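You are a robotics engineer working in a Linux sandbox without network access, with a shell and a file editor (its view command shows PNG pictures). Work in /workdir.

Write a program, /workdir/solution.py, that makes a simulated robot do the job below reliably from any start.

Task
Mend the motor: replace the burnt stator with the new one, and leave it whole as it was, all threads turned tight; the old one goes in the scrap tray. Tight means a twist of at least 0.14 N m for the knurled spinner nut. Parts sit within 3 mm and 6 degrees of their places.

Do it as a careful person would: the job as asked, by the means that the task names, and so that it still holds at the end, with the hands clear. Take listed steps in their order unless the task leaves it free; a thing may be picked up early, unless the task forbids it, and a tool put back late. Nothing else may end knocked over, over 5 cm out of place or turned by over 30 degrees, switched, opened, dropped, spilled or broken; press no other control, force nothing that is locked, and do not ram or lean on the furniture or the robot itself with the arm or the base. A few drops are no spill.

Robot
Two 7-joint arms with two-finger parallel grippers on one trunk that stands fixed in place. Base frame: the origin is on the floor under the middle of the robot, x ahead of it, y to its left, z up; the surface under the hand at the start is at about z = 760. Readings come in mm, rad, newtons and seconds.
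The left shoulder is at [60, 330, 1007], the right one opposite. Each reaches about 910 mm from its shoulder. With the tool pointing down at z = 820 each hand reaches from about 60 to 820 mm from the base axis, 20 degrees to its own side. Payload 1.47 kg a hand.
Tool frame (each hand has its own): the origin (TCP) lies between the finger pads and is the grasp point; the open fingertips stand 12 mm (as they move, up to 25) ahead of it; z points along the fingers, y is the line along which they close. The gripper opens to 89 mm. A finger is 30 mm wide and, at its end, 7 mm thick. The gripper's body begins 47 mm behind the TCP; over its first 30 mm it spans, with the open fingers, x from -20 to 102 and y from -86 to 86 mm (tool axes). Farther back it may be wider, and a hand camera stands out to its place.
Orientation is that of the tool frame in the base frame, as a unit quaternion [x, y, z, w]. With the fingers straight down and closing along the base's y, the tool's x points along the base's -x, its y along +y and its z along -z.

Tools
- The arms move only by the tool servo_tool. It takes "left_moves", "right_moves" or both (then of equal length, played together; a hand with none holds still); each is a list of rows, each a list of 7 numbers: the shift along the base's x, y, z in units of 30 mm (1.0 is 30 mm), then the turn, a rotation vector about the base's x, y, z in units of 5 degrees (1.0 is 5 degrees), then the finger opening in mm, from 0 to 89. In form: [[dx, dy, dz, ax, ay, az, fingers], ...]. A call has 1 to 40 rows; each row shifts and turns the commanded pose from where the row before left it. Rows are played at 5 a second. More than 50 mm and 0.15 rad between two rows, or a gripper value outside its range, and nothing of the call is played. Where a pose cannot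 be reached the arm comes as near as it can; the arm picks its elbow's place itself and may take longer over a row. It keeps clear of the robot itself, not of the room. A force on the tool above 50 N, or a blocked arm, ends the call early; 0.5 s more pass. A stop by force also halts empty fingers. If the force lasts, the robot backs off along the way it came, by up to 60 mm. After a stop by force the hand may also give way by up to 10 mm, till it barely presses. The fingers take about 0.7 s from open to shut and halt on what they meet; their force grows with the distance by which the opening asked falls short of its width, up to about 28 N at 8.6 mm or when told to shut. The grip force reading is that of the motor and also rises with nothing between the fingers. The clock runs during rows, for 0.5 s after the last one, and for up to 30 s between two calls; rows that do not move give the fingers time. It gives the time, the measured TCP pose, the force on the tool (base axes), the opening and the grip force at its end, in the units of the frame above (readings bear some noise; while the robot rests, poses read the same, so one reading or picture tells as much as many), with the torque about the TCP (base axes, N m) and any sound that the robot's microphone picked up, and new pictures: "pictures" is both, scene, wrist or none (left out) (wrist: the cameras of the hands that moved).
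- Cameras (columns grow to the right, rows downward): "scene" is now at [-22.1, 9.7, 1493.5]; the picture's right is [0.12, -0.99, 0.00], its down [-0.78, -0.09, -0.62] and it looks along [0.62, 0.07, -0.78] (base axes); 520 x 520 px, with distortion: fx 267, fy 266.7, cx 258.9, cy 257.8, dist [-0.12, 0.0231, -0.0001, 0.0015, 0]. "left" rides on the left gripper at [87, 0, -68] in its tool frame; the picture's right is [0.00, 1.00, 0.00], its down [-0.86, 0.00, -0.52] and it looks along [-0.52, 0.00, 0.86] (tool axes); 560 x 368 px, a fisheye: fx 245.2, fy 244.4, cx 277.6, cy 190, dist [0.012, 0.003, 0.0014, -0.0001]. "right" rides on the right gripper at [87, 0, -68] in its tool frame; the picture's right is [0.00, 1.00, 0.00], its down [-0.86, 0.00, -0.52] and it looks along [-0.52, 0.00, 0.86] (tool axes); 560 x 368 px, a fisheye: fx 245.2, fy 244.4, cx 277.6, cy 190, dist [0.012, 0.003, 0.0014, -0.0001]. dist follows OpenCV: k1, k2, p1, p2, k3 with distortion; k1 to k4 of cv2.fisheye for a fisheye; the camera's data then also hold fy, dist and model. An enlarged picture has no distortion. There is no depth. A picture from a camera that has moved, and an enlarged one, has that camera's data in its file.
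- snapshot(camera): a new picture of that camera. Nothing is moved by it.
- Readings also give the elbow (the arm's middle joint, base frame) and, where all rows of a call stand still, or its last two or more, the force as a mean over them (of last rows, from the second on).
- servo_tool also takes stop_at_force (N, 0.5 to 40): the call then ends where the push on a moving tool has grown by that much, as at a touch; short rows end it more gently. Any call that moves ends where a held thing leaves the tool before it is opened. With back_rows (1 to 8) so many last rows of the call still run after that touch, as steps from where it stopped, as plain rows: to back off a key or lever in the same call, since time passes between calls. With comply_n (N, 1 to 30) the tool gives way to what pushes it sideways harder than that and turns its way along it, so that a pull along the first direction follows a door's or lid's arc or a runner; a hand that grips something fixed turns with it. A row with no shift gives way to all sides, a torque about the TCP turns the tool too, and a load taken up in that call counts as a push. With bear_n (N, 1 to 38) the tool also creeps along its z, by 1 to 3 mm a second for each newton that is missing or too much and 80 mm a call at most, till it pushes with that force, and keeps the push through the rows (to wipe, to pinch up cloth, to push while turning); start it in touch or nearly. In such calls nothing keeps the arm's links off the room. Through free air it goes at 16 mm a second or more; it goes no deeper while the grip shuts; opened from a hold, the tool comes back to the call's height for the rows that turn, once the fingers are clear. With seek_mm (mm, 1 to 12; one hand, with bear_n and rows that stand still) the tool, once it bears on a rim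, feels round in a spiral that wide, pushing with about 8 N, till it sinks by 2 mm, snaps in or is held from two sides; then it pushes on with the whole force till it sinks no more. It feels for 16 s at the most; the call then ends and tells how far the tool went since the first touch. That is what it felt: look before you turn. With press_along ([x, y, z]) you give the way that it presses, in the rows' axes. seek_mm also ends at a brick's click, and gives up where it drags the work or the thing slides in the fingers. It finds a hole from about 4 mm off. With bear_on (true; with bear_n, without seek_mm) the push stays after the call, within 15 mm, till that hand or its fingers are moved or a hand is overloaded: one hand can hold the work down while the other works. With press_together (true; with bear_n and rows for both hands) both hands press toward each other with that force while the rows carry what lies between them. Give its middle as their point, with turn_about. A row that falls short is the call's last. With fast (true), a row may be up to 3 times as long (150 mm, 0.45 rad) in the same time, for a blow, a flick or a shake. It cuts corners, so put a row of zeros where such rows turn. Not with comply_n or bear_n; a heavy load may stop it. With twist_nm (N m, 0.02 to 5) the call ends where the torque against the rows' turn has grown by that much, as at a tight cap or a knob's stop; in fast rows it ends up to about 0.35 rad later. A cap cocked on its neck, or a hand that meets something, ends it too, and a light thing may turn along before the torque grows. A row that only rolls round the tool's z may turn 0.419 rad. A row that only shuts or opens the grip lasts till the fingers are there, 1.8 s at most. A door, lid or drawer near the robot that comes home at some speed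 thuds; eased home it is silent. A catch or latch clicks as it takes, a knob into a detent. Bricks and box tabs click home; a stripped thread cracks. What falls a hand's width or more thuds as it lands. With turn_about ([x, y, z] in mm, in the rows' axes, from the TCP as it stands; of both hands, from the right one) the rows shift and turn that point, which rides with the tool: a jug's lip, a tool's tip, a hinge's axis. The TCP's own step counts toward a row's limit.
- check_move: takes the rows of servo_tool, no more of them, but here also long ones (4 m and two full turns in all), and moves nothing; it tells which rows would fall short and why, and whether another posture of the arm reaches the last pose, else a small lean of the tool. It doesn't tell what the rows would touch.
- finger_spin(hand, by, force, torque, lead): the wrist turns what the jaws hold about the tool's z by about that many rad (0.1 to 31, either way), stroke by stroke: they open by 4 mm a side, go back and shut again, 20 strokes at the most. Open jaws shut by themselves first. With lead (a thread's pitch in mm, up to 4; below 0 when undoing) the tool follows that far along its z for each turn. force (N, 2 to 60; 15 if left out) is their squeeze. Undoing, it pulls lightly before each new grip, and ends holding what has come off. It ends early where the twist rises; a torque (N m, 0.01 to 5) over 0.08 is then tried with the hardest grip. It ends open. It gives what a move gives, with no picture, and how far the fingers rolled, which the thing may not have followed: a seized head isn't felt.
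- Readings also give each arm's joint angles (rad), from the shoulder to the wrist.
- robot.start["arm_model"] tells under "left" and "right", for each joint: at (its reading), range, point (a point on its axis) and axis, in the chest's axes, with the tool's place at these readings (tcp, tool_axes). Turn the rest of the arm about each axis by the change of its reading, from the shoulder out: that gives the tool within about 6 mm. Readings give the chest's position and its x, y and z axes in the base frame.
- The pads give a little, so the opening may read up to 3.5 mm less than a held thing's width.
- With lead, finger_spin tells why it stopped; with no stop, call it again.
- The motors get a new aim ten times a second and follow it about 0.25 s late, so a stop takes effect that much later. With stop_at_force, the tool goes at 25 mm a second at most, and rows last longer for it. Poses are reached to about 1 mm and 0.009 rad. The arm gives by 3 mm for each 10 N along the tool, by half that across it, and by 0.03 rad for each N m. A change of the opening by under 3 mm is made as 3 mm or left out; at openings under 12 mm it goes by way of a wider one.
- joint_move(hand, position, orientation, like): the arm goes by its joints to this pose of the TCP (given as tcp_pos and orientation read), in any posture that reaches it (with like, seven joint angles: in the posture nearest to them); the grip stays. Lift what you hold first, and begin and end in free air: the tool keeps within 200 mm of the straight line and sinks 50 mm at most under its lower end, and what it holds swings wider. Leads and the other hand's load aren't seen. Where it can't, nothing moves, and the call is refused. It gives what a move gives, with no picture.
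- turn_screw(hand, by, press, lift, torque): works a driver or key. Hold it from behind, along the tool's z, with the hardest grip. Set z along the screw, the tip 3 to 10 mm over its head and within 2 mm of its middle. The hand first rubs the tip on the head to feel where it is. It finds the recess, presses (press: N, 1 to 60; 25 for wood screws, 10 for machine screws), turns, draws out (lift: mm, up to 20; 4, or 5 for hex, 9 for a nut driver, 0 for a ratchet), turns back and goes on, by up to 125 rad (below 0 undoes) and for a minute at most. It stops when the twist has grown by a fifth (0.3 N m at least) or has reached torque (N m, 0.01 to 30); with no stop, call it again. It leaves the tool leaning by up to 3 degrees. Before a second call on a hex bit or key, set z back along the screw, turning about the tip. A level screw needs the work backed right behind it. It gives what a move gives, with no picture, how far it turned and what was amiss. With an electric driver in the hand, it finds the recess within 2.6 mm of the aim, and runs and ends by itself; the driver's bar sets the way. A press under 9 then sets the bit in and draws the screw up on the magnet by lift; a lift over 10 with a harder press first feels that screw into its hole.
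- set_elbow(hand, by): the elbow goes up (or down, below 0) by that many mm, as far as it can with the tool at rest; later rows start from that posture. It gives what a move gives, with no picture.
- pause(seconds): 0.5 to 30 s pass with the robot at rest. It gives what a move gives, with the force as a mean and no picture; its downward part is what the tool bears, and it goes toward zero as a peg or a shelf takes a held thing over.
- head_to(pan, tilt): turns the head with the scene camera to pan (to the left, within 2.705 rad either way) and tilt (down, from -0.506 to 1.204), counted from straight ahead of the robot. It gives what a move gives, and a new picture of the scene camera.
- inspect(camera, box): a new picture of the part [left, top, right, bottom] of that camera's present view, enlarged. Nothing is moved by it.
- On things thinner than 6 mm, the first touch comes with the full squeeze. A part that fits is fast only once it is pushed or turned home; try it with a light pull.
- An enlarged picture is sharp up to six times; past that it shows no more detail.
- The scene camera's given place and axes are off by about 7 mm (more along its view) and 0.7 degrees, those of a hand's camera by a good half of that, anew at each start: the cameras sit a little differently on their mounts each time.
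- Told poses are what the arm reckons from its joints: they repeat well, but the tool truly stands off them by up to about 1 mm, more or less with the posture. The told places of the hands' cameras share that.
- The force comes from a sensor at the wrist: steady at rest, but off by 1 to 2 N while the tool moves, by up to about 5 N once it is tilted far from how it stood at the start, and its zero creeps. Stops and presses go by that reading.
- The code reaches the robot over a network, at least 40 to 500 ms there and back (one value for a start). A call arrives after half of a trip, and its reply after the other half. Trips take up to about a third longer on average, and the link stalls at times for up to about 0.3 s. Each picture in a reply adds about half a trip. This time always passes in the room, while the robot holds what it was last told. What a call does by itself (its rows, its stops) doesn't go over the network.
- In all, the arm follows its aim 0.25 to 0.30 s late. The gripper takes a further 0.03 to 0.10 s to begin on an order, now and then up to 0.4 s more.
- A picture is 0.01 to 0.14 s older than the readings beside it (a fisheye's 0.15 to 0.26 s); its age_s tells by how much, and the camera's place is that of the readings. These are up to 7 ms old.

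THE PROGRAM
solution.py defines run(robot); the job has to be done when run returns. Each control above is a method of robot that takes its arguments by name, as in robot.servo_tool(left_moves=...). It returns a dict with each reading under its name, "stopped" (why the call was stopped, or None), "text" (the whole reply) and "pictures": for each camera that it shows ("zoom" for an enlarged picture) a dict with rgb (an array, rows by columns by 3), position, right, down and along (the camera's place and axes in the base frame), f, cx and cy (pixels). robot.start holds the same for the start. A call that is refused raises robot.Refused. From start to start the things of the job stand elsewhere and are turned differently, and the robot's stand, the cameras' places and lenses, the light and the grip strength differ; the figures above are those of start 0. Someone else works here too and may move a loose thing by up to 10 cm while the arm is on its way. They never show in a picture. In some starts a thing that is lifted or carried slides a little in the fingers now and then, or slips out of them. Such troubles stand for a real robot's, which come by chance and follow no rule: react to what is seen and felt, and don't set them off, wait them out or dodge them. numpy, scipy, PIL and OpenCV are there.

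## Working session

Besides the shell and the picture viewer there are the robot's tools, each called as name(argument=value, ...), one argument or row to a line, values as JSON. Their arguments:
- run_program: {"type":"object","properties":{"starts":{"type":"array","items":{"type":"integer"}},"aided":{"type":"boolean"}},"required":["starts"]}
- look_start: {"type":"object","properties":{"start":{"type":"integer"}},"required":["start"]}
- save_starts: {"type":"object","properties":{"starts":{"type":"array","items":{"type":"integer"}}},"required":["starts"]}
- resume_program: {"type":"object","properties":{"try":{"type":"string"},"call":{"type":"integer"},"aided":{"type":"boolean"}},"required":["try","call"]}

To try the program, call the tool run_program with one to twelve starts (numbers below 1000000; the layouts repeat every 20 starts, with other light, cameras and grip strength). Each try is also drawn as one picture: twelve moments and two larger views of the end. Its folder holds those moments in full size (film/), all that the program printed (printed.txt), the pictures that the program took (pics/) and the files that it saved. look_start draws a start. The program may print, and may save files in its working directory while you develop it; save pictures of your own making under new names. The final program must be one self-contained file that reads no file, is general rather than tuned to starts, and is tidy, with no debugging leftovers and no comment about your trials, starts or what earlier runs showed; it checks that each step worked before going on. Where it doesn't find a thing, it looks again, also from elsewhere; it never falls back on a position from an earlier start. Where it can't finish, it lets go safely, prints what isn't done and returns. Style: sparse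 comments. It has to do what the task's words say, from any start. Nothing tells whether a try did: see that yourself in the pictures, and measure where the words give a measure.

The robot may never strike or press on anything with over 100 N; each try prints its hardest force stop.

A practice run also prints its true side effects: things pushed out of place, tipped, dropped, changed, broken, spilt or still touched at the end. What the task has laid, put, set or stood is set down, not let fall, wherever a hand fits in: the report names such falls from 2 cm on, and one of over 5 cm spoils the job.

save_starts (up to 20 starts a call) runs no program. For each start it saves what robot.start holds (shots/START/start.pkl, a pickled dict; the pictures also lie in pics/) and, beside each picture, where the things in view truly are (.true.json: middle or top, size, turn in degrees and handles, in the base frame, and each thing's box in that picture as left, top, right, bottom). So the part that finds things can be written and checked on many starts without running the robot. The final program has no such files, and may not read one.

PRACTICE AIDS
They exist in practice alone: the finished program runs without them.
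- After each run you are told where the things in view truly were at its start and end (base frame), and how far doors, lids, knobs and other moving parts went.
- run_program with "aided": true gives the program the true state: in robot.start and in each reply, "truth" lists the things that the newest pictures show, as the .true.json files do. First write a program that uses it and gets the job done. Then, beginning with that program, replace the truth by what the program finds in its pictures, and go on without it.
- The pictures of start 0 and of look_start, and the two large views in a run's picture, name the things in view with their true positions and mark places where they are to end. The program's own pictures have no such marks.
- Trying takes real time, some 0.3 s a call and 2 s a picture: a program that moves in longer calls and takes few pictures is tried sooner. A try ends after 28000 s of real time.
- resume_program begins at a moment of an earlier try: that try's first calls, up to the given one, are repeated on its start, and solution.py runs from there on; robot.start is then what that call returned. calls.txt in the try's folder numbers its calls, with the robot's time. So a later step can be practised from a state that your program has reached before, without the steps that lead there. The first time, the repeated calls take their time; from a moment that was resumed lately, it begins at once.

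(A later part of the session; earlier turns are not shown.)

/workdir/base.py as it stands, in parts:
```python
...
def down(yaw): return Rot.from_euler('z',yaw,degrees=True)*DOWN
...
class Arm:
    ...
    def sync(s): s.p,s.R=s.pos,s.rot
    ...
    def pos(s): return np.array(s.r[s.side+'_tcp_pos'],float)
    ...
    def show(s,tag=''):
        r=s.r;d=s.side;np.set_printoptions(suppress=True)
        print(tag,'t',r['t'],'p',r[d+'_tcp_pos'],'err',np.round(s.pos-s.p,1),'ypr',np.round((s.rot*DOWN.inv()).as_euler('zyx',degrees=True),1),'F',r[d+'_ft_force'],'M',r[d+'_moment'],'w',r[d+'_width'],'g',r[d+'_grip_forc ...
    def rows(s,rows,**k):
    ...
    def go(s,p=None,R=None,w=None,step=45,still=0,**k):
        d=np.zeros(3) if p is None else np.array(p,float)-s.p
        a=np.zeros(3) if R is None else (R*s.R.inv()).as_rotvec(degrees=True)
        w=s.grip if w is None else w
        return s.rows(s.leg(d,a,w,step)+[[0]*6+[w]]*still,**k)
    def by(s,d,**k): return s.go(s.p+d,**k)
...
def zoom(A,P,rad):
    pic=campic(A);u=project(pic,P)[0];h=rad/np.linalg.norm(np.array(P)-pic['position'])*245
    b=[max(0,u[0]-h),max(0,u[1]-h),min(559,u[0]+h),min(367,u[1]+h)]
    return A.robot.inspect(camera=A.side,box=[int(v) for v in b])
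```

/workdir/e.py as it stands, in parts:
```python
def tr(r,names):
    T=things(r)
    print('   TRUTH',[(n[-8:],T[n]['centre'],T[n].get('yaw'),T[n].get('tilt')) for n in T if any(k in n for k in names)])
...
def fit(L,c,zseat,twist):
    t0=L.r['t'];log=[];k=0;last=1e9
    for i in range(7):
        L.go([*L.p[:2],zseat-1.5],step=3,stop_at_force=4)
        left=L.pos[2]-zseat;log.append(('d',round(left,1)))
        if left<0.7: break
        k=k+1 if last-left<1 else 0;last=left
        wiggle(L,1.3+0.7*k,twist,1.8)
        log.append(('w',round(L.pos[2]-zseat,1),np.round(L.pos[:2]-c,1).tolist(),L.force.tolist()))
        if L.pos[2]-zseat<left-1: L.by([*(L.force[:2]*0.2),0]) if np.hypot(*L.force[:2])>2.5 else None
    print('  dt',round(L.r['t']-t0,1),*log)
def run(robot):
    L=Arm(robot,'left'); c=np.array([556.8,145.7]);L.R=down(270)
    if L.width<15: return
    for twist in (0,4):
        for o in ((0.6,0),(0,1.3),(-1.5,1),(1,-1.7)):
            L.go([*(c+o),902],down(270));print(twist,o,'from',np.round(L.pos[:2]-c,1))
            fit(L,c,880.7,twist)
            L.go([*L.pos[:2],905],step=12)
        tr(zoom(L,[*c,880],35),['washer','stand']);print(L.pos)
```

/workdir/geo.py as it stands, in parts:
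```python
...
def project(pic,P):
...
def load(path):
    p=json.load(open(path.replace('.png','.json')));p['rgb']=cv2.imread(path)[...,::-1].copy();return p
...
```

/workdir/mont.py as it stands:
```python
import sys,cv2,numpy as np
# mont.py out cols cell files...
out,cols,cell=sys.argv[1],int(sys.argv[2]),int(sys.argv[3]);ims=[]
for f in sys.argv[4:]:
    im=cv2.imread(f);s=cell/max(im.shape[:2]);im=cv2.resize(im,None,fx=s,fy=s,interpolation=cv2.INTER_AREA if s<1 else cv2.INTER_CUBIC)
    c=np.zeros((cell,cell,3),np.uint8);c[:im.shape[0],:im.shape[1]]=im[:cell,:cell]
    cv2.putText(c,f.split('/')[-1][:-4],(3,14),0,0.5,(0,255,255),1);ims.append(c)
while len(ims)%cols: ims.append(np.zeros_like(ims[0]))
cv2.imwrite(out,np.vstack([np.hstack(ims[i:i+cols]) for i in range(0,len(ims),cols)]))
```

```bash
cd /workdir; d=$(ls -d runs/* | tail -1); cut -c1-600 $d/printed.txt | sed 's/np.float64//g' | head -8; tail -1 $d/calls.txt
```

```text
0 (0.6, 0) from [0.2 0. ]
  dt 6.2 ('d', (17.5)) ('w', (15.3), [0.3, 0.1], [-2.4, 0.1, -0.8]) ('d', (0.3))
0 (0, 1.3) from [0.1 1.2]
  dt 16.9 ('d', (2.1)) ('w', (2.0), [0.3, 0.4], [-1.3, -1.3, 3.5]) ('d', (2.0)) ('w', (1.9), [0.5, 0.4], [-4.1, 0.0, 9.5]) ('d', (1.9)) ('w', (1.9), [0.6, 0.4], [-4.3, -0.3, 9.5]) ('d', (1.9)) ('w', (-0.3), [0.4, 0.1], [-2.3, -0.8, 5.7]) ('d', (-0.3))
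0 (-1.5, 1) from [-0.6  0.8]
  dt 2.3 ('d', (-0.1))
0 (1, -1.7) from [ 1.4 -2.1]
  dt 28.4 ('d', (17.9)) ('w', (17.9), [2.5, -2.3], [1.0, 0.4, 3.2]) ('d', (17.9)) ('w', (17.8), [2.3, -1.9], [0.2, 0.7, 4.0]) ('d', (17.9)) ('w', (14.5), [0.6, -0.3], [-2.5, 3.0, 0.9]) ('d', (1.9)) ('w', (1.8), [0.5, -0.2], [-5.0, 3.4, 5.6]) ('d', (1.7)) ('w', (1.7), [0.7, -0.3], [-7.6, 3.9, 11.1]) ('d', (1.7)) ('w', (1.7), [0.8, -0.4], [-5.5, 3.7, 10.1]) ('d', (1.7)) ('w', (1.7), [0.8, -0.7], [-5.3, 3.6, 10.0])
117 194.5 s inspect
```

```bash
cd /workdir; python3 - <<'E'
s=open('e.py').read()
s=s[:s.index('def run(')]+'''
def roll(L,deg,dz=0,w=None,per=23.5):
    n=int(np.ceil(abs(deg)/per));w=L.grip if w is None else w
    return [[0,0,0,0,0,deg/n/5,w]]*n
def run(robot):
    L=Arm(robot,'left'); c=np.array([556.8,145.7]);L.R=down(270)
    if L.width<15: return
    L.go([*c,902]);fit(L,c,880.7,4);L.go(w=38);L.sync();L.R=down(270);L.go([*c,915]);
    xy=(501.6,296.3)
    L.go([*xy,915]);L.go([*xy,795.4]);L.go(w=0);L.go([*xy,908]);L.sync();L.R=down(270);L.go([*c,908]);tr(zoom(L,[*c,880],35),['nut']);L.show()
    L.rows(roll(L,np.degrees(2.85-L.j7)));L.sync();L.go([*c,903])
    L.go([*L.p[:2],888],step=2,stop_at_force=4);L.show('nut on')
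    for i in range(10):
        L.by([0,0,-1.6]);L.show('press')
        L.rows(roll(L,-np.degrees(2.85+L.j7)),twist_nm=0.12);L.show('turned')
        if L.r['stopped']: print(L.r['stopped']);break
        L.rows([[0,0,(L.pos[2]-L.p[2])/30,0,0,0,34]]+roll(L,np.degrees(2.85-L.j7),w=34))
        L.go(w=0)
    tr(robot.snapshot(camera='left'),['nut','carbon','washer','bell'])
    for i in range(5):
        L.rows(roll(L,-3));L.show('more')
        if abs(L.r['left_moment'][2])>0.3: break
    L.go(w=36)
    tr(robot.snapshot(camera='left'),['nut','carbon','washer','bell'])
'''
s=s.replace("log.append(('d',round(left,1)))","log.append('d%.1f'%left)").replace("round(L.pos[2]-zseat,1)","'%.1f'%(L.pos[2]-zseat)")
open('e.py','w').write(s)
E
cat base.py e.py > solution.py
```

```text
(no output)
```

resume_program(
  try="007_start0",
  call=53,
  aided=true,
)

```text
start 0: the program ran to its end; ended at 175 s after 49 calls; force stops 0; side effects: none; picture: runs/012_start0/film.png
truly, at the start (base frame, mm): new stator middle [460.0, 29.0, 777.0], turned -173.0 degrees; motor bell middle [557.0, 146.0, 831.0], turned -90.0 degrees; long carbon propeller middle [557.0, 146.0, 849.0], turned -90.0 degrees; red drive washer middle [557.0, 146.0, 859.0], turned -90.0 degrees; knurled spinner nut middle [557.0, 146.0, 877.0], turned -90.0 degrees; scrap tray top [577.0, -116.0, 773.0], turned -90.0 degrees; scrap tray middle [577.0, -116.0, 781.0], turned -90.0 degrees; lid middle [734.0, -105.0, 866.0], turned -90.0 degrees; propeller tub middle [734.0, -105.0, 814.0], turned -90.0 degrees; thrust stand middle [557.0, 146.0, 821.0], turned -90.0 degrees; teal kit board middle [557.0, 146.0, 764.0], turned -90.0 degrees
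truly, at the end (base frame, mm): new stator middle [460.0, 29.0, 777.0], turned -173.0 degrees; motor bell middle [557.0, 147.0, 831.0], turned -90.0 degrees; long carbon propeller middle [557.0, 147.0, 849.0], turned -90.0 degrees; red drive washer middle [557.0, 146.0, 859.0], turned -92.0 degrees; knurled spinner nut middle [557.0, 146.0, 877.0], turned -68.0 degrees; burnt stator middle [557.0, 147.0, 828.0], turned -90.0 degrees; scrap tray top [577.0, -116.0, 773.0], turned -90.0 degrees; thrust stand middle [557.0, 146.0, 821.0], turned -90.0 degrees; teal kit board middle [557.0, 146.0, 764.0], turned -90.0 degrees; motor leaflet middle [775.0, 146.0, 875.0], turned -90.0 degrees; scrap tray middle [577.0, -116.0, 781.0], turned -90.0 degrees; lid middle [734.0, -105.0, 866.0], turned -90.0 degrees; propeller tub middle [734.0, -105.0, 814.0], turned -90.0 degrees; drone remote middle [775.0, 431.0, 775.0], turned -83.0 degrees; rear left drone arm middle [897.0, -50.0, 787.0], turned to 52.0 degrees (shut 0.0, open 52.0); green drone middle [934.0, 29.0, 783.0], turned 108.0 degrees
truly, parts that move: rear left drone arm turns from 0 (shut) to 52 (open) degrees: 52 at the start, 52 to 52 on the way, 52 at the end; remote's PHOTO button slides from 0 (shut) to 2 (open) mm: -0 at the start, -0 to -0 on the way, -0 at the end; remote's COMPASS button slides from 0 (shut) to 2 (open) mm: -0 at the start, -0 to -0 on the way, -0 at the end; remote's LEVEL button slides from 0 (shut) to 2 (open) mm: -0 at the start, -0 to -0 on the way, -0 at the end
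 0.1 -0.4] F [0.6, -1.6, 2.2] M [-0.03, 0.03, -0.02] w 24.0 g 27.4 j7 -2.576  
press t 136.4 p [556.4, 145.5, 894.8] err [-0.4 -0.2  2. ] ypr [-34.3  -0.1  -0.1] F [-1.8, 0.6, 4.1] M [0.02, 0.07, 0.02] w 23.2 g 28.0 j7 2.58  
turned t 139.9 p [556.2, 145.1, 893.9] err [-0.6 -0.6  1.1] ypr [14.3  0.  -0. ] F [0.2, -0.7, 2.7] M [0.03, 0.04, -0.01] w 23.2 g 27.9 j7 -2.576  
press t 145.9 p [556.6, 145.3, 894.2] err [-0.2 -0.4  1.9] ypr [-34.6  -0.2  -0.3] F [-1.8, 0.6, 4.0] M [0.01, 0.05, -0.03] w 23.5 g 27.8 j7 2.58  
turned t 149.8 p [556.7, 145.3, 893.6] err [-0.1 -0.4  1.3] ypr [13.9  0.1 -0.1] F [0.2, 0.3, 2.7] M [0.0, 0.06, -0.02] w 23.5 g 28.0 j7 -2.583  
press t 155.7 p [556.1, 145.6, 893.3] err [-0.7 -0.1  1.3] ypr [-34.6  -0.1  -0.1] F [-0.3, 0.5, 2.6] M [0.06, 0.05, 0.02] w 24.0 g 27.7 j7 2.588  
turned t 159.2 p [555.9, 145.1, 892.7] err [-0.9 -0.6  0.7] ypr [13.6 -0.  -0.2] F [0.4, -0.8, 2.8] M [0.06, 0.05, 0.01] w 24.0 g 28.2 j7 -2.59  
press t 165.0 p [556.2, 145.4, 892.9] err [-0.6 -0.3  1.8] ypr [-34.4   0.   -0.1] F [-1.4, 0.2, 4.1] M [0.02, 0.09, 0.0] w 23.2 g 27.7 j7 2.601  
turned t 168.5 p [556.6, 145.6, 892.3] err [-0.2 -0.1  1.2] ypr [47.8 -0.1 -0.2] F [1.3, -0.1, 0.1] M [0.02, 0.03, -0.17] w 23.2 g 28.2 j7 -2.0 stopped in row 14 (left  
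stopped in row 14 (left hand): the torque grew by the amount asked; the commanded pose is now the measured one
   TRUTH [('tor bell', [557.0, 147.0, 831.0], -90.0, 0), ('ropeller', [557.0, 147.0, 849.0], -90.0, 0), ('e washer', [557.0, 146.0, 859.0], -92.0, 0), ('nner nut', [557.0, 146.0, 877.0], -58.0, 0)]
more t 169.6 p [556.7, 145.7, 892.3] err [-0.1  0.   1.2] ypr [45.6 -0.1 -0.3] F [0.6, -0.2, 0.3] M [0.02, 0.01, 0.1] w 23.2 g 28.0 j7 -2.037  
more t 170.5 p [556.7, 145.7, 892.3] err [-0.1  0.   1.2] ypr [42.7 -0.1 -0.3] F [0.2, -0.1, 0.2] M [0.0, 0.0, 0.24] w 23.2 g 28.1 j7 -2.087  
more t 171.4 p [556.8, 145.7, 892.3] err [0.  0.  1.2] ypr [39.5 -0.1 -0.3] F [0.5, -0.1, 0.2] M [-0.02, 0.06, 0.24] w 23.2 g 28.1 j7 -2.143  
more t 172.3 p [556.8, 145.7, 892.3] err [0.  0.  1.2] ypr [36.7 -0.1 -0.3] F [0.4, -0.2, 0.0] M [0.04, 0.03, 0.18] w 23.2 g 28.6 j7 -2.187  
more t 173.2 p [556.9, 145.7, 892.3] err [0.1 0.  1.2] ypr [34.  -0.1 -0.3] F [0.4, -0.3, 0.3] M [0.03, 0.03, 0.33] w 23.5 g 27.9 j7 -2.236  
   TRUTH [('tor bell', [557.0, 147.0, 831.0], -90.0, 0), ('ropeller', [557.0, 147.0, 849.0], -90.0, 0), ('e washer', [557.0, 146.0, 859.0], -92.0, 0), ('nner nut', [557.0, 146.0, 877.0], -68.0, 0)]
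```

```bash
cd /workdir; d=$(ls -d runs/* | tail -1); cut -c1-200 $d/printed.txt | head -12; tail -1 $d/calls.txt
```

```text
  dt 6.0 d17.0 ('w', '15.6', [0.1, -0.1], [-0.4, 0.3, -0.1]) d0.2
   TRUTH [('nner nut', [557.0, 146.0, 896.0], -133.0, 0)]
 t 103.7 p [556.9, 144.8, 908.5] err [ 0.1 -0.9  0.5] ypr [-90.    0.2  -0. ] F [0.3, 0.3, -0.1] M [-0.04, 0.04, -0.01] w 23.2 g 28.0 j7 1.686  
nut on t 107.9 p [556.0, 145.5, 895.4] err [-0.8 -0.2  0. ] ypr [-23.5   0.   -0.2] F [-0.2, -0.3, 0.0] M [0.04, 0.02, 0.03] w 23.2 g 28.3 j7 2.728 stopped in row 6 (left h 
press t 108.8 p [556.0, 145.5, 895.4] err [-0.8 -0.2  1.6] ypr [-23.5   0.   -0.2] F [-1.0, 0.2, 2.5] M [0.0, 0.03, 0.03] w 23.2 g 28.1 j7 2.728  
turned t 112.3 p [556.2, 145.0, 894.9] err [-0.6 -0.7  1.1] ypr [16.6  0.1 -0. ] F [0.2, -0.8, 2.9] M [0.01, 0.01, 0.03] w 23.2 g 27.9 j7 -2.541  
press t 118.0 p [556.0, 145.8, 895.0] err [-0.8  0.1  1.7] ypr [-34.2   0.1  -0.3] F [-1.1, 0.6, 4.3] M [-0.1, 0.14, -0.02] w 23.5 g 27.8 j7 2.567  
turned t 121.5 p [556.0, 145.2, 894.5] err [-0.8 -0.5  1.2] ypr [15.4 -0.  -0.2] F [-0.2, -0.8, 2.4] M [-0.01, 0.03, 0.01] w 23.5 g 27.9 j7 -2.56  
press t 127.2 p [555.9, 145.4, 894.8] err [-0.9 -0.3  1.9] ypr [-34.6  -0.1   0.2] F [-2.6, 0.2, 4.0] M [0.01, 0.11, -0.02] w 24.0 g 27.6 j7 2.578  
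turned t 130.7 p [555.7, 145.2, 894.4] err [-1.1 -0.5  1.5] ypr [14.4  0.1 -0.4] F [0.6, -1.6, 2.2] M [-0.03, 0.03, -0.02] w 24.0 g 27.4 j7 -2.576  
press t 136.4 p [556.4, 145.5, 894.8] err [-0.4 -0.2  2. ] ypr [-34.3  -0.1  -0.1] F [-1.8, 0.6, 4.1] M [0.02, 0.07, 0.02] w 23.2 g 28.0 j7 2.58  
turned t 139.9 p [556.2, 145.1, 893.9] err [-0.6 -0.6  1.1] ypr [14.3  0.  -0. ] F [0.2, -0.7, 2.7] M [0.03, 0.04, -0.01] w 23.2 g 27.9 j7 -2.576  
102 174.4 s snapshot
```

```bash
cd /workdir; cat > cal0.py <<'E'
from geo import *
import glob
from scipy.optimize import least_squares
from scipy.spatial.transform import Rotation as Rot
def corr(p,c):
    q=dict(p);R=np.array([p['right'],p['down'],p['along']]).T;u,_,vt=np.linalg.svd(R);R=u@vt
    q['position']=np.array(p['position'])+R@c[:3];R=R@Rot.from_rotvec(c[3:6]).as_matrix()
    q['right'],q['down'],q['along']=R.T;return q
if __name__=='__main__':
    fs=['runs/004_start0/pics/%s.png'%n for n in ('029_left','031_zoom','032_left','033_zoom')]+['runs/005_start0/pics/049_zoom.png']+['runs/007_start0/pics/%s.png'%n for n in ('047_zoom','059_zoom','068_zoom','080_zoom','101_zoom','122_zoom','131_zoom','132_left','133_zoom')]
    S=np.array([(1,1),(1,-1),(-1,1),(-1,-1)]);obs=[]
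    for f in fs:
        p=load(f);g=p['rgb'].min(2).astype(np.float32)
        for k,s in enumerate(S):
            P=np.array([557+38*s[0],146+55*s[1],780]);u=project(p,P)[0];r=np.linalg.norm(project(p,P+[3,0,0])[0]-u)
            if not(r<u[0]<g.shape[1]-r and r<u[1]<g.shape[0]-r): continue
            x0,y0=max(0,int(u[0]-4*r)),max(0,int(u[1]-4*r));w=g[y0:int(u[1]+4*r),x0:int(u[0]+4*r)]
            n,l,st,ce=cv2.connectedComponentsWithStats((w>150).astype(np.uint8))
            for i in range(1,n):
                if 0.6<st[i,4]/(np.pi*r*r)<1.6 and st[i,4]/(st[i,2]*st[i,3])>0.7: obs.append((p,k,ce[i]+[x0,y0],f))
    def res(x):
        o=[]
        for p,k,u,f in obs:
            o+=list((project(corr(p,x),[x[6]+x[8]*S[k,0],x[7]+x[9]*S[k,1],780])[0]-u)/p['f']*170)
        return o
    r=least_squares(res,[0,0,0,0,0,0,557,146,38,55],loss='soft_l1',f_scale=.2);np.set_printoptions(suppress=True,precision=3)
    print(r.x,len(obs))
    for (p,k,u,f),e in zip(obs,r.fun.reshape(-1,2)): print(f[-12:-4],k,e.round(2),end='; ')
    np.save('tmp/cal0.npy',r.x)
E
python3 cal0.py
```

```text
[ -0.737  -9.877   1.804  -0.003  -0.002   0.007 555.437 144.638  39.665
  55.37 ] 15
029_left 0 [0.04 0.16]; 029_left 1 [-0.09  1.77]; 029_left 2 [0.53 0.07]; 031_zoom 0 [-0.36 -0.01]; 031_zoom 2 [-0.04 -0.13]; 032_left 0 [0.24 0.08]; 032_left 2 [-0.04 -0.19]; 033_zoom 0 [ 0.05 -0.21]; 033_zoom 2 [-0.31 -0.44]; 049_zoom 3 [ 0.28 -0.38]; 047_zoom 1 [-0.1  0.1]; 068_zoom 1 [-0.08  0.13]; 068_zoom 3 [-0.1  0.4]; 132_left 0 [ 0.06 -0.62]; 133_zoom 1 [0.1  0.17]; 
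```

```bash
cd /workdir; cat > tmp/ov.py <<'E'
import sys; sys.path.insert(0,'.')
from cal0 import *
fs=['runs/004_start0/pics/%s.png'%n for n in ('029_left','031_zoom')]+['runs/007_start0/pics/%s.png'%n for n in ('059_zoom','122_zoom','132_left','133_zoom')]
for i,f in enumerate(fs):
    p=load(f);im=cv2.resize(p['rgb'][...,::-1],None,fx=2,fy=2,interpolation=cv2.INTER_CUBIC)
    if 'left' in f: pass
    for P in [(557+38*a,146+55*b,780) for a in (1,-1) for b in (1,-1)]+[(557,146,873)]+[(557+48*a,146+65*b,779) for a in (1,-1) for b in (1,-1)]+[(557+24*np.cos(a),146+24*np.sin(a),844) for a in np.arange(0,6.28,.3)]:
        u=project(p,P)[0]*2+.5;cv2.circle(im,(int(u[0]),int(u[1])),3,(0,0,255),-1)
    if 'left' in f: im=im[0:560,280:840]
    cv2.imwrite(f'tmp/ov{i}.png',im)
E
python3 tmp/ov.py; python3 mont.py tmp/m.png 3 520 tmp/ov[0-5].png
```

```text
(no output)
```

View /workdir/tmp/m.png

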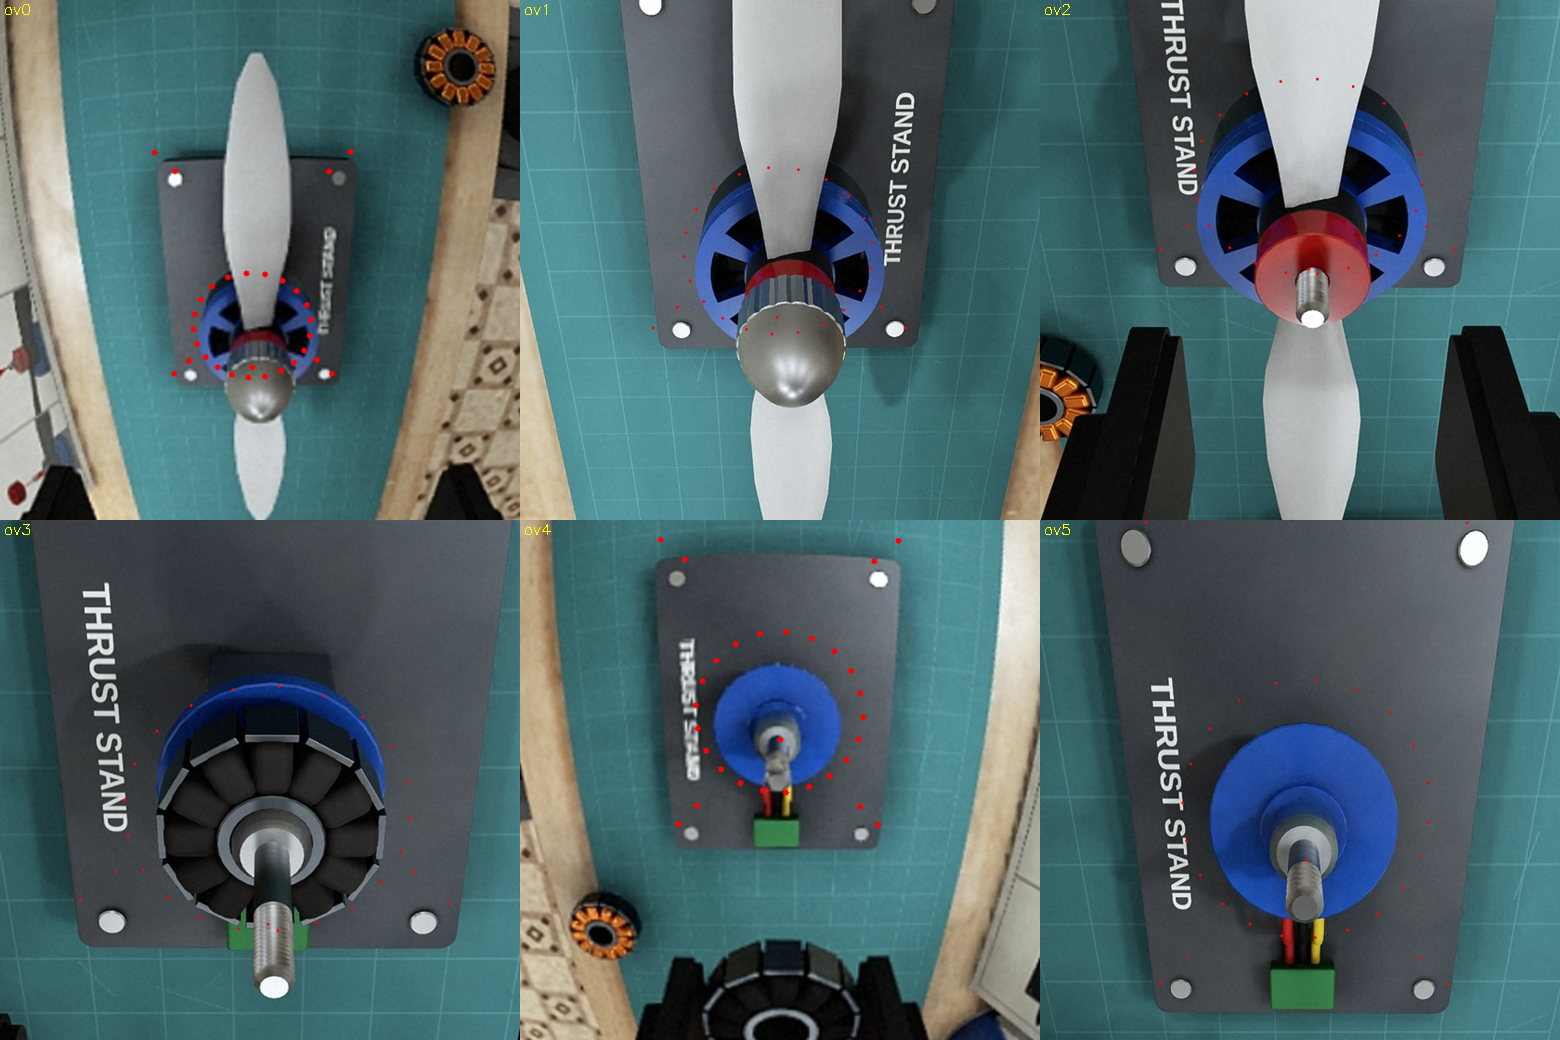

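```bash
mkdir -p /workdir/src; cd /workdir; cat > src/a_head.py <<'E'
"""Replaces the burnt stator of the motor on the thrust stand. Lengths in mm, angles in degrees."""
import cv2
import numpy as np
from scipy.optimize import least_squares
from scipy.spatial.transform import Rotation as Rot

UP = np.array([0.0, 0.0, 1.0])


class Trouble(Exception):
    """The job cannot go on."""


def unit(v):
    return v / (np.linalg.norm(v, axis=-1, keepdims=True) + 1e-12)


def wrap(angle, period=360.0):
    return (angle + period / 2) % period - period / 2


def turn(yaw):
    return Rot.from_euler('z', yaw, degrees=True)


def heading(v):
    return np.degrees(np.arctan2(v[1], v[0]))


def at(xy, z):
    return np.array([xy[0], xy[1], z], float)


E
cat > src/b_view.py <<'E'
# ---------------------------------------------------------------- pictures

class View:
    """A picture with its camera; `mount` (shift, turn in camera axes) corrects the told place."""

    def __init__(self, pic, mount=None):
        self.pic, self.rgb = pic, np.ascontiguousarray(pic['rgb'])
        self.f = np.array([pic['f'], pic.get('fy', pic['f'])], float)
        self.c = np.array([pic['cx'], pic['cy']], float)
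        self.model, self.dist = pic.get('model'), np.array(pic.get('dist', []), float)
        self.told = Rot.from_matrix(np.array([pic['right'], pic['down'], pic['along']], float).T)
        self.tensors = {}
        self.place(np.zeros(6) if mount is None else mount)

    def place(self, mount):
        self.eye = np.array(self.pic['position'], float) + self.told.apply(mount[:3])
        self.axes = (self.told * Rot.from_rotvec(mount[3:])).as_matrix()

    def project(self, points):
        q = (np.asarray(points, float) - self.eye) @ self.axes
        k = self.dist
        if self.model == 'fisheye':
            r = np.hypot(q[..., 0], q[..., 1]) + 1e-9
            t = np.arctan2(r, q[..., 2])
            m = q[..., :2] * (t * np.polyval([*k[3::-1], 1], t * t) / r)[..., None]
        else:
            m = q[..., :2] / np.maximum(q[..., 2:], 1e-3)
            if len(k):
                u, v = m[..., 0], m[..., 1]
                r2 = np.minimum(u * u + v * v, 3.0)
                g = np.polyval([k[4], k[1], k[0], 1], r2)
                m = np.stack([u * g + 2 * k[2] * u * v + k[3] * (r2 + 2 * u * u),
                              v * g + 2 * k[3] * u * v + k[2] * (r2 + 2 * v * v)], -1)
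        return m * self.f + self.c

    def sees(self, uv, margin=2):
        h, w = self.rgb.shape[:2]
        return (uv[..., 0] > margin) & (uv[..., 0] < w - 1 - margin) & (uv[..., 1] > margin) & (uv[..., 1] < h - 1 - margin)

    def scale(self, point):
        """Pixels per mm at a point."""
        side = unit(np.cross(point - self.eye, self.axes[:, 1]))
        return np.linalg.norm(self.project(point + side) - self.project(point))

    def plan(self, centre, half, step=1.0):
        """The picture laid out on the level plane through `centre`: (image, base points)."""
        x, y = (np.arange(-h, h + step / 2, step) for h in np.broadcast_to(half, 2))
        grid = np.stack(np.meshgrid(x, y, [0.0], indexing='ij'), -1)[:, :, 0] + centre
        blur = 0.4 * step * self.scale(np.asarray(centre, float))
        rgb = cv2.GaussianBlur(self.rgb, (0, 0), blur) if blur > 0.6 else self.rgb
        return sample(rgb, self.project(grid)), grid

    def edge(self, uv, normal, blur):
        """How strong an edge with that normal is at these pixels, in units of the picture's grain."""
        blur = round(max(blur, 0.8), 1)
        if blur not in self.tensors:
            image = cv2.GaussianBlur(np.sqrt(self.rgb.astype(np.float32) + 6), (0, 0), blur)
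            gx, gy = cv2.Sobel(image, cv2.CV_32F, 1, 0), cv2.Sobel(image, cv2.CV_32F, 0, 1)
            tensor = np.stack([(gx * gx).sum(2), (gx * gy).sum(2), (gy * gy).sum(2)], -1) * blur ** 2
            grain = np.percentile((tensor[..., 0] + tensor[..., 2])[::3, ::3], 35)
            self.tensors[blur] = tensor / (grain + 0.15)
        xx, xy, yy = np.moveaxis(sample(self.tensors[blur], uv), -1, 0)
        a, b = normal[..., 0], normal[..., 1]
        across = np.maximum(xx * a * a + 2 * xy * a * b + yy * b * b, 0)
        return np.maximum(np.sqrt(across) - np.sqrt(np.maximum(xx + yy - across, 0)), 0)


def sample(image, uv):
    flat = np.clip(uv, -9, 9999).astype(np.float32).reshape(-1, 2)
    rows = np.resize(flat, (len(flat) // 1024 + 1, 1024, 2))
    out = cv2.remap(image, rows[..., 0], rows[..., 1], cv2.INTER_LINEAR)
    return out.reshape(rows.shape[0] * 1024, -1)[:len(flat)].reshape(uv.shape[:-1] + image.shape[2:])


E
cat > dev.py <<'E'
import json,glob,pickle,os,sys
for f in sorted(glob.glob('/workdir/src/*.py')): exec(compile(open(f).read(),f,'exec'))
np.set_printoptions(suppress=True,precision=2,linewidth=200)
def load(path):
    p=json.load(open(path.replace('.png','.json')));p['rgb']=cv2.imread(path)[...,::-1].copy();return p
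def truth(s):
    T={}
    for c in ['scene','left','right']:
        for t in json.load(open(f'/workdir/shots/{s}/pics/000_{c}.true.json'))['things']:
            if 'centre' in t: T[t['name']]=t
    return T
def montage(ims,cols,cell,out='/workdir/tmp/m.png',names=None):
    o=[]
    for i,im in enumerate(ims):
        s=cell/max(im.shape[:2]);im=cv2.resize(im,None,fx=s,fy=s,interpolation=cv2.INTER_AREA if s<1 else cv2.INTER_CUBIC)
        c=np.zeros((cell,cell,3),np.uint8);c[:im.shape[0],:im.shape[1]]=im[:cell,:cell]
        if names: cv2.putText(c,str(names[i]),(3,14),0,0.45,(255,255,0),1)
        o.append(c)
    while len(o)%cols: o.append(np.zeros_like(o[0]))
    cv2.imwrite(out,np.vstack([np.hstack(o[i:i+cols]) for i in range(0,len(o),cols)])[...,::-1])
E
cat > tmp/cal1.py <<'E'
exec(open('/workdir/dev.py').read())
fs=['runs/004_start0/pics/%s.png'%n for n in ('029_left','031_zoom','032_left','033_zoom')]+['runs/005_start0/pics/049_zoom.png']+['runs/007_start0/pics/%s.png'%n for n in ('047_zoom','059_zoom','068_zoom','080_zoom','101_zoom','122_zoom','131_zoom','132_left','133_zoom')]+['runs/004_start0/pics/038_left.png']+['runs/005_start0/pics/%s.png'%n for n in ('041_left','044_left','047_left')]
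S=np.array([(1,1),(1,-1),(-1,1),(-1,-1)]);x=np.array([-0.7,-9,1.8,0,0,0,556.8,145.7,39,56,780])
for it in range(2):
    obs=[]
    for f in fs:
        v=View(load(f),x[:6])
        for k,s in enumerate(S):
            P=np.array([x[6]+x[8]*s[0],x[7]+x[9]*s[1],x[10]]);im,g=v.plan(P,8,.2)
            if not v.sees(v.project(g)).all(): continue
            w=im.mean(2);bg=np.median(w);w=cv2.GaussianBlur(w,(0,0),1);top=np.percentile(w,95)
            n,l,st,ce=cv2.connectedComponentsWithStats((w>(bg+top)/2).astype(np.uint8))
            for i in range(1,n):
                if 20<st[i,4]*.04<45 and st[i,4]/(st[i,2]*st[i,3])>0.7 and top-bg>25: obs.append((v,k,v.project(g[l==i].mean(0)),f,np.sqrt(st[i,4]*.04/np.pi)))
    def res(x):
        o=[]
        for v,k,u,f,r in obs:
            v.place(x[:6]);P=np.array([x[6]+x[8]*S[k,0],x[7]+x[9]*S[k,1],x[10]]);o+=list((v.project(P)-u)/v.scale(P))
        return o+[(x[10]-780)*10]
    r=least_squares(res,x,loss='soft_l1',f_scale=.2);x=r.x;print(x.round(4).tolist(),len(obs))
for (p,k,u,f,rr),e in zip(obs,r.fun[:-1].reshape(-1,2)): print(f[-12:-4],k,e.round(1),round(rr,1),end='; ')
np.save('tmp/cal0.npy',x)
E
python3 tmp/cal1.py
```

```text
[-1.1952, -7.1973, 0.0769, 0.0055, -0.0007, 0.0058, 555.6483, 144.174, 40.0573, 57.3173, 780.0001] 43
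[-1.0031, -7.5565, -0.4242, 0.0035, -0.0014, 0.0048, 555.6192, 144.1676, 40.1099, 57.5206, 780.0] 42
029_left 0 [0.  0.7] 3.5; 029_left 1 [ 0.1 -0.1] 3.4; 029_left 2 [0.6 0.9] 3.4; 029_left 3 [0.4 0.1] 3.4; 031_zoom 0 [-0.7  0.6] 3.2; 031_zoom 2 [-0.2  0.6] 3.3; 032_left 0 [0.2 0. ] 3.4; 032_left 1 [ 0.3 -0.4] 3.4; 032_left 2 [-0.1 -0. ] 3.1; 032_left 3 [ 0.1 -0.3] 3.3; 033_zoom 0 [-0.  -0.3] 3.3; 033_zoom 2 [-0.6 -0.4] 3.0; 047_zoom 1 [0.1 0.5] 3.4; 047_zoom 3 [0.1 0.6] 3.4; 059_zoom 1 [-0.4 -1.3] 3.4; 059_zoom 3 [-0.6 -0.9] 3.4; 068_zoom 1 [0.  0.3] 3.4; 068_zoom 3 [0.1 0.5] 3.4; 080_zoom 1 [-0.4 -1.8] 3.4; 080_zoom 3 [-0.4 -1.3] 3.4; 101_zoom 1 [ 0.3 -0.4] 3.4; 101_zoom 3 [ 0.2 -0.1] 3.3; 122_zoom 1 [-0.6 -1.4] 3.4; 122_zoom 3 [-0.7 -1. ] 3.4; 131_zoom 1 [0.2 0.2] 3.4; 131_zoom 3 [0.  0.4] 3.4; 132_left 0 [ 0.3 -1.4] 3.4; 132_left 1 [ 1.1 -0.8] 3.2; 132_left 2 [-0.2 -1.1] 3.2; 132_left 3 [ 0.6 -0.5] 3.3; 133_zoom 1 [0.3 1.4] 3.3; 133_zoom 3 [0.4 1.7] 3.3; 038_left 0 [-0.5  0.2] 3.3; 038_left 2 [-0.2  0.4] 3.4; 041_left 1 [0.8 1.8] 2.6; 041_left 1 [-6.9 -3.4] 3.1; 041_left 2 [-0.4 -0.1] 3.4; 041_left 3 [0.1 0.2] 3.4; 044_left 2 [-0.4 -0. ] 3.3; 044_left 3 [ 0.1 -0.1] 3.3; 047_left 2 [-0.3  0.2] 3.3; 047_left 3 [0.1 0.2] 3.4; 
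```

```bash
cd /workdir; cat > src/e_arm.py <<'E'
# ---------------------------------------------------------------- arms

def pointing_down(yaw):
    """Tool pointing down with its camera toward heading `yaw` + 180."""
    return turn(yaw) * Rot.from_quat([0, 1, 0, 0])


def tip_reach(opening):
    """How far the fingertips stand ahead of the TCP."""
    return np.sqrt(55.0 ** 2 - (opening / 2 - 9.0) ** 2) - 30.04


class Arm:
    def __init__(self, robot, side):
        self.robot, self.side, self.now = robot, side, robot.start
        self.p, self.R, self.opening = self.pos, self.rot, min(self.width, 89.0)
        self.mount, self.rested = np.zeros(6), True
        camera = View(robot.start['pictures'][side])
        self.lens = camera.pic
        self.eye, self.axes = self.rot.inv().apply(camera.eye - self.pos), self.rot.inv() * camera.told

    def read(self, name):
        return np.array(self.now[f'{self.side}_{name}'], float)

    pos = property(lambda self: self.read('tcp_pos'))
    rot = property(lambda self: Rot.from_quat(self.read('orientation')))
    force = property(lambda self: self.read('ft_force'))
    width = property(lambda self: float(self.read('width')))
    wrist = property(lambda self: np.degrees(self.read('joint angles')[6]) * (1 if self.side == 'left' else -1))
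    yaw = property(lambda self: heading(self.R.apply([-1, 0, 0])))
    stopped = property(lambda self: self.now['stopped'])

    def play(self, rows, **options):
        """Rows are (shift in mm, turn in degrees, opening). Returns why they were stopped, if they were."""
        rows = np.array(rows, float)
        for part in np.split(rows, range(40, len(rows), 40)):
            moves = part / [30, 30, 30, 5, 5, 5, 1]
            self.now = self.robot.servo_tool(**{self.side + '_moves': moves.tolist()}, **options)
            self.opening, self.rested = part[-1, 6], False
            if self.stopped:
                self.p, self.R = self.pos, self.rot
                return self.stopped
            self.p = self.p + part[:, :3].sum(0)
            for row in part:
                self.R = Rot.from_rotvec(row[3:6], degrees=True) * self.R
            if np.linalg.norm(self.force) < 1.5:
                self.p = self.pos + np.clip(self.p - self.pos, -1.0, 1.0)
        return None

    def leg(self, shift=(0, 0, 0), spin=(0, 0, 0), opening=None, step=45.0):
        shift, spin = np.array(shift, float), np.array(spin, float)
        n = int(max(1, np.ceil(np.linalg.norm(shift) / step), np.ceil(np.linalg.norm(spin) / 8.4)))
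        return [[*shift / n, *spin / n, self.opening if opening is None else opening]] * n

    def roll(self, angle, opening=None, step=23.5):
        """Rows that turn the tool about its own axis, anticlockwise as seen from behind it."""
        n = int(max(1, np.ceil(abs(angle) / step)))
        return [[0, 0, 0, *self.R.apply([0, 0, -angle / n]), self.opening if opening is None else opening]] * n

    def go(self, *points, rot=None, opening=None, step=45.0, **options):
        """Through the points, taking up the orientation on the way to the first."""
        rows, p = [], self.p
        spin = np.zeros(3) if rot is None else (rot * self.R.inv()).as_rotvec(degrees=True)
        for q in points:
            rows += self.leg(np.array(q, float) - p, spin, opening, step)
            p, spin = np.array(q, float), np.zeros(3)
        return self.play(rows, **options)

    def grip(self, opening):
        self.play(self.leg(opening=opening))

    def rest(self):
        if not self.rested:
            self.now, self.rested = self.robot.pause(seconds=0.5), True

    def look(self, point=None, radius=None):
        """The hand's picture, or the enlarged part of it within `radius` of a point."""
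        self.rest()
        if point is None:
            return View(self.robot.snapshot(camera=self.side)['pictures'][self.side], self.mount)
        right, down, along = (self.rot * self.axes).as_matrix().T
        whole = View(dict(self.lens, position=self.pos + self.rot.apply(self.eye), right=right, down=down, along=along), self.mount)
        size = np.array(whole.rgb.shape[1::-1]) - 1
        half = np.clip(radius * whole.scale(point), 45, 130)
        middle = np.clip(whole.project(point), half, size - half)
        box = [int(round(v)) for v in (*(middle - half), *(middle + half))]
        return View(self.robot.inspect(camera=self.side, box=box)['pictures']['zoom'], self.mount)


E
cat > dbg.py <<'E'
def things(r): return {t['name']:t for t in r['truth'] if 'centre' in t}
def show(s,tag=''):
    r=s.now;d=s.side;np.set_printoptions(suppress=True)
    print(tag,'t',r['t'],r[d+'_tcp_pos'],'err',np.round(s.pos-s.p,1),'ypr',np.round((s.rot*pointing_down(0).inv()).as_euler('zyx',degrees=True),1),'F',r[d+'_ft_force'],'M',r[d+'_moment'],'w',r[d+'_width'],'j7',round(s.wrist),(r["stopped"] or "")[:30])
E
cat > e.py <<'E'
def run(robot):
    L=Arm(robot,'left');T=things(robot.start);c=np.array(T['long carbon propeller']['centre'])[:2]
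    L.go(at(c+[5,8],1000),rot=pointing_down(90),opening=60);show(L)
    for i in range(3): robot.snapshot(camera='left')
    L.look()
    L.look(at(c,800),90)
    for yaw,z in ((180,940),(270,930),(270,1000)):
        L.play(L.roll(wrap(yaw-L.yaw))+L.leg(at(c+[5,8],z)-L.p));show(L)
        L.look();L.look(at(c,810),80)
    L.go(at(c,930),opening=0);L.look(at(c,860),40)
    L.go(at(c,905),step=3,stop_at_force=3);show(L,'touch')
    L.go(at(c,920),rot=pointing_down(270),opening=36);L.go(at(c,890))
    for k in range(2):
        L.grip(0);L.play(L.leg()*3);show(L,'grip');print(L.now['left_mean force'])
        L.look(at(c,870),30)
        L.grip(36);L.play(L.roll(-90))
E
cat src/*.py dbg.py e.py > solution.py
```

```text
(no output)
```

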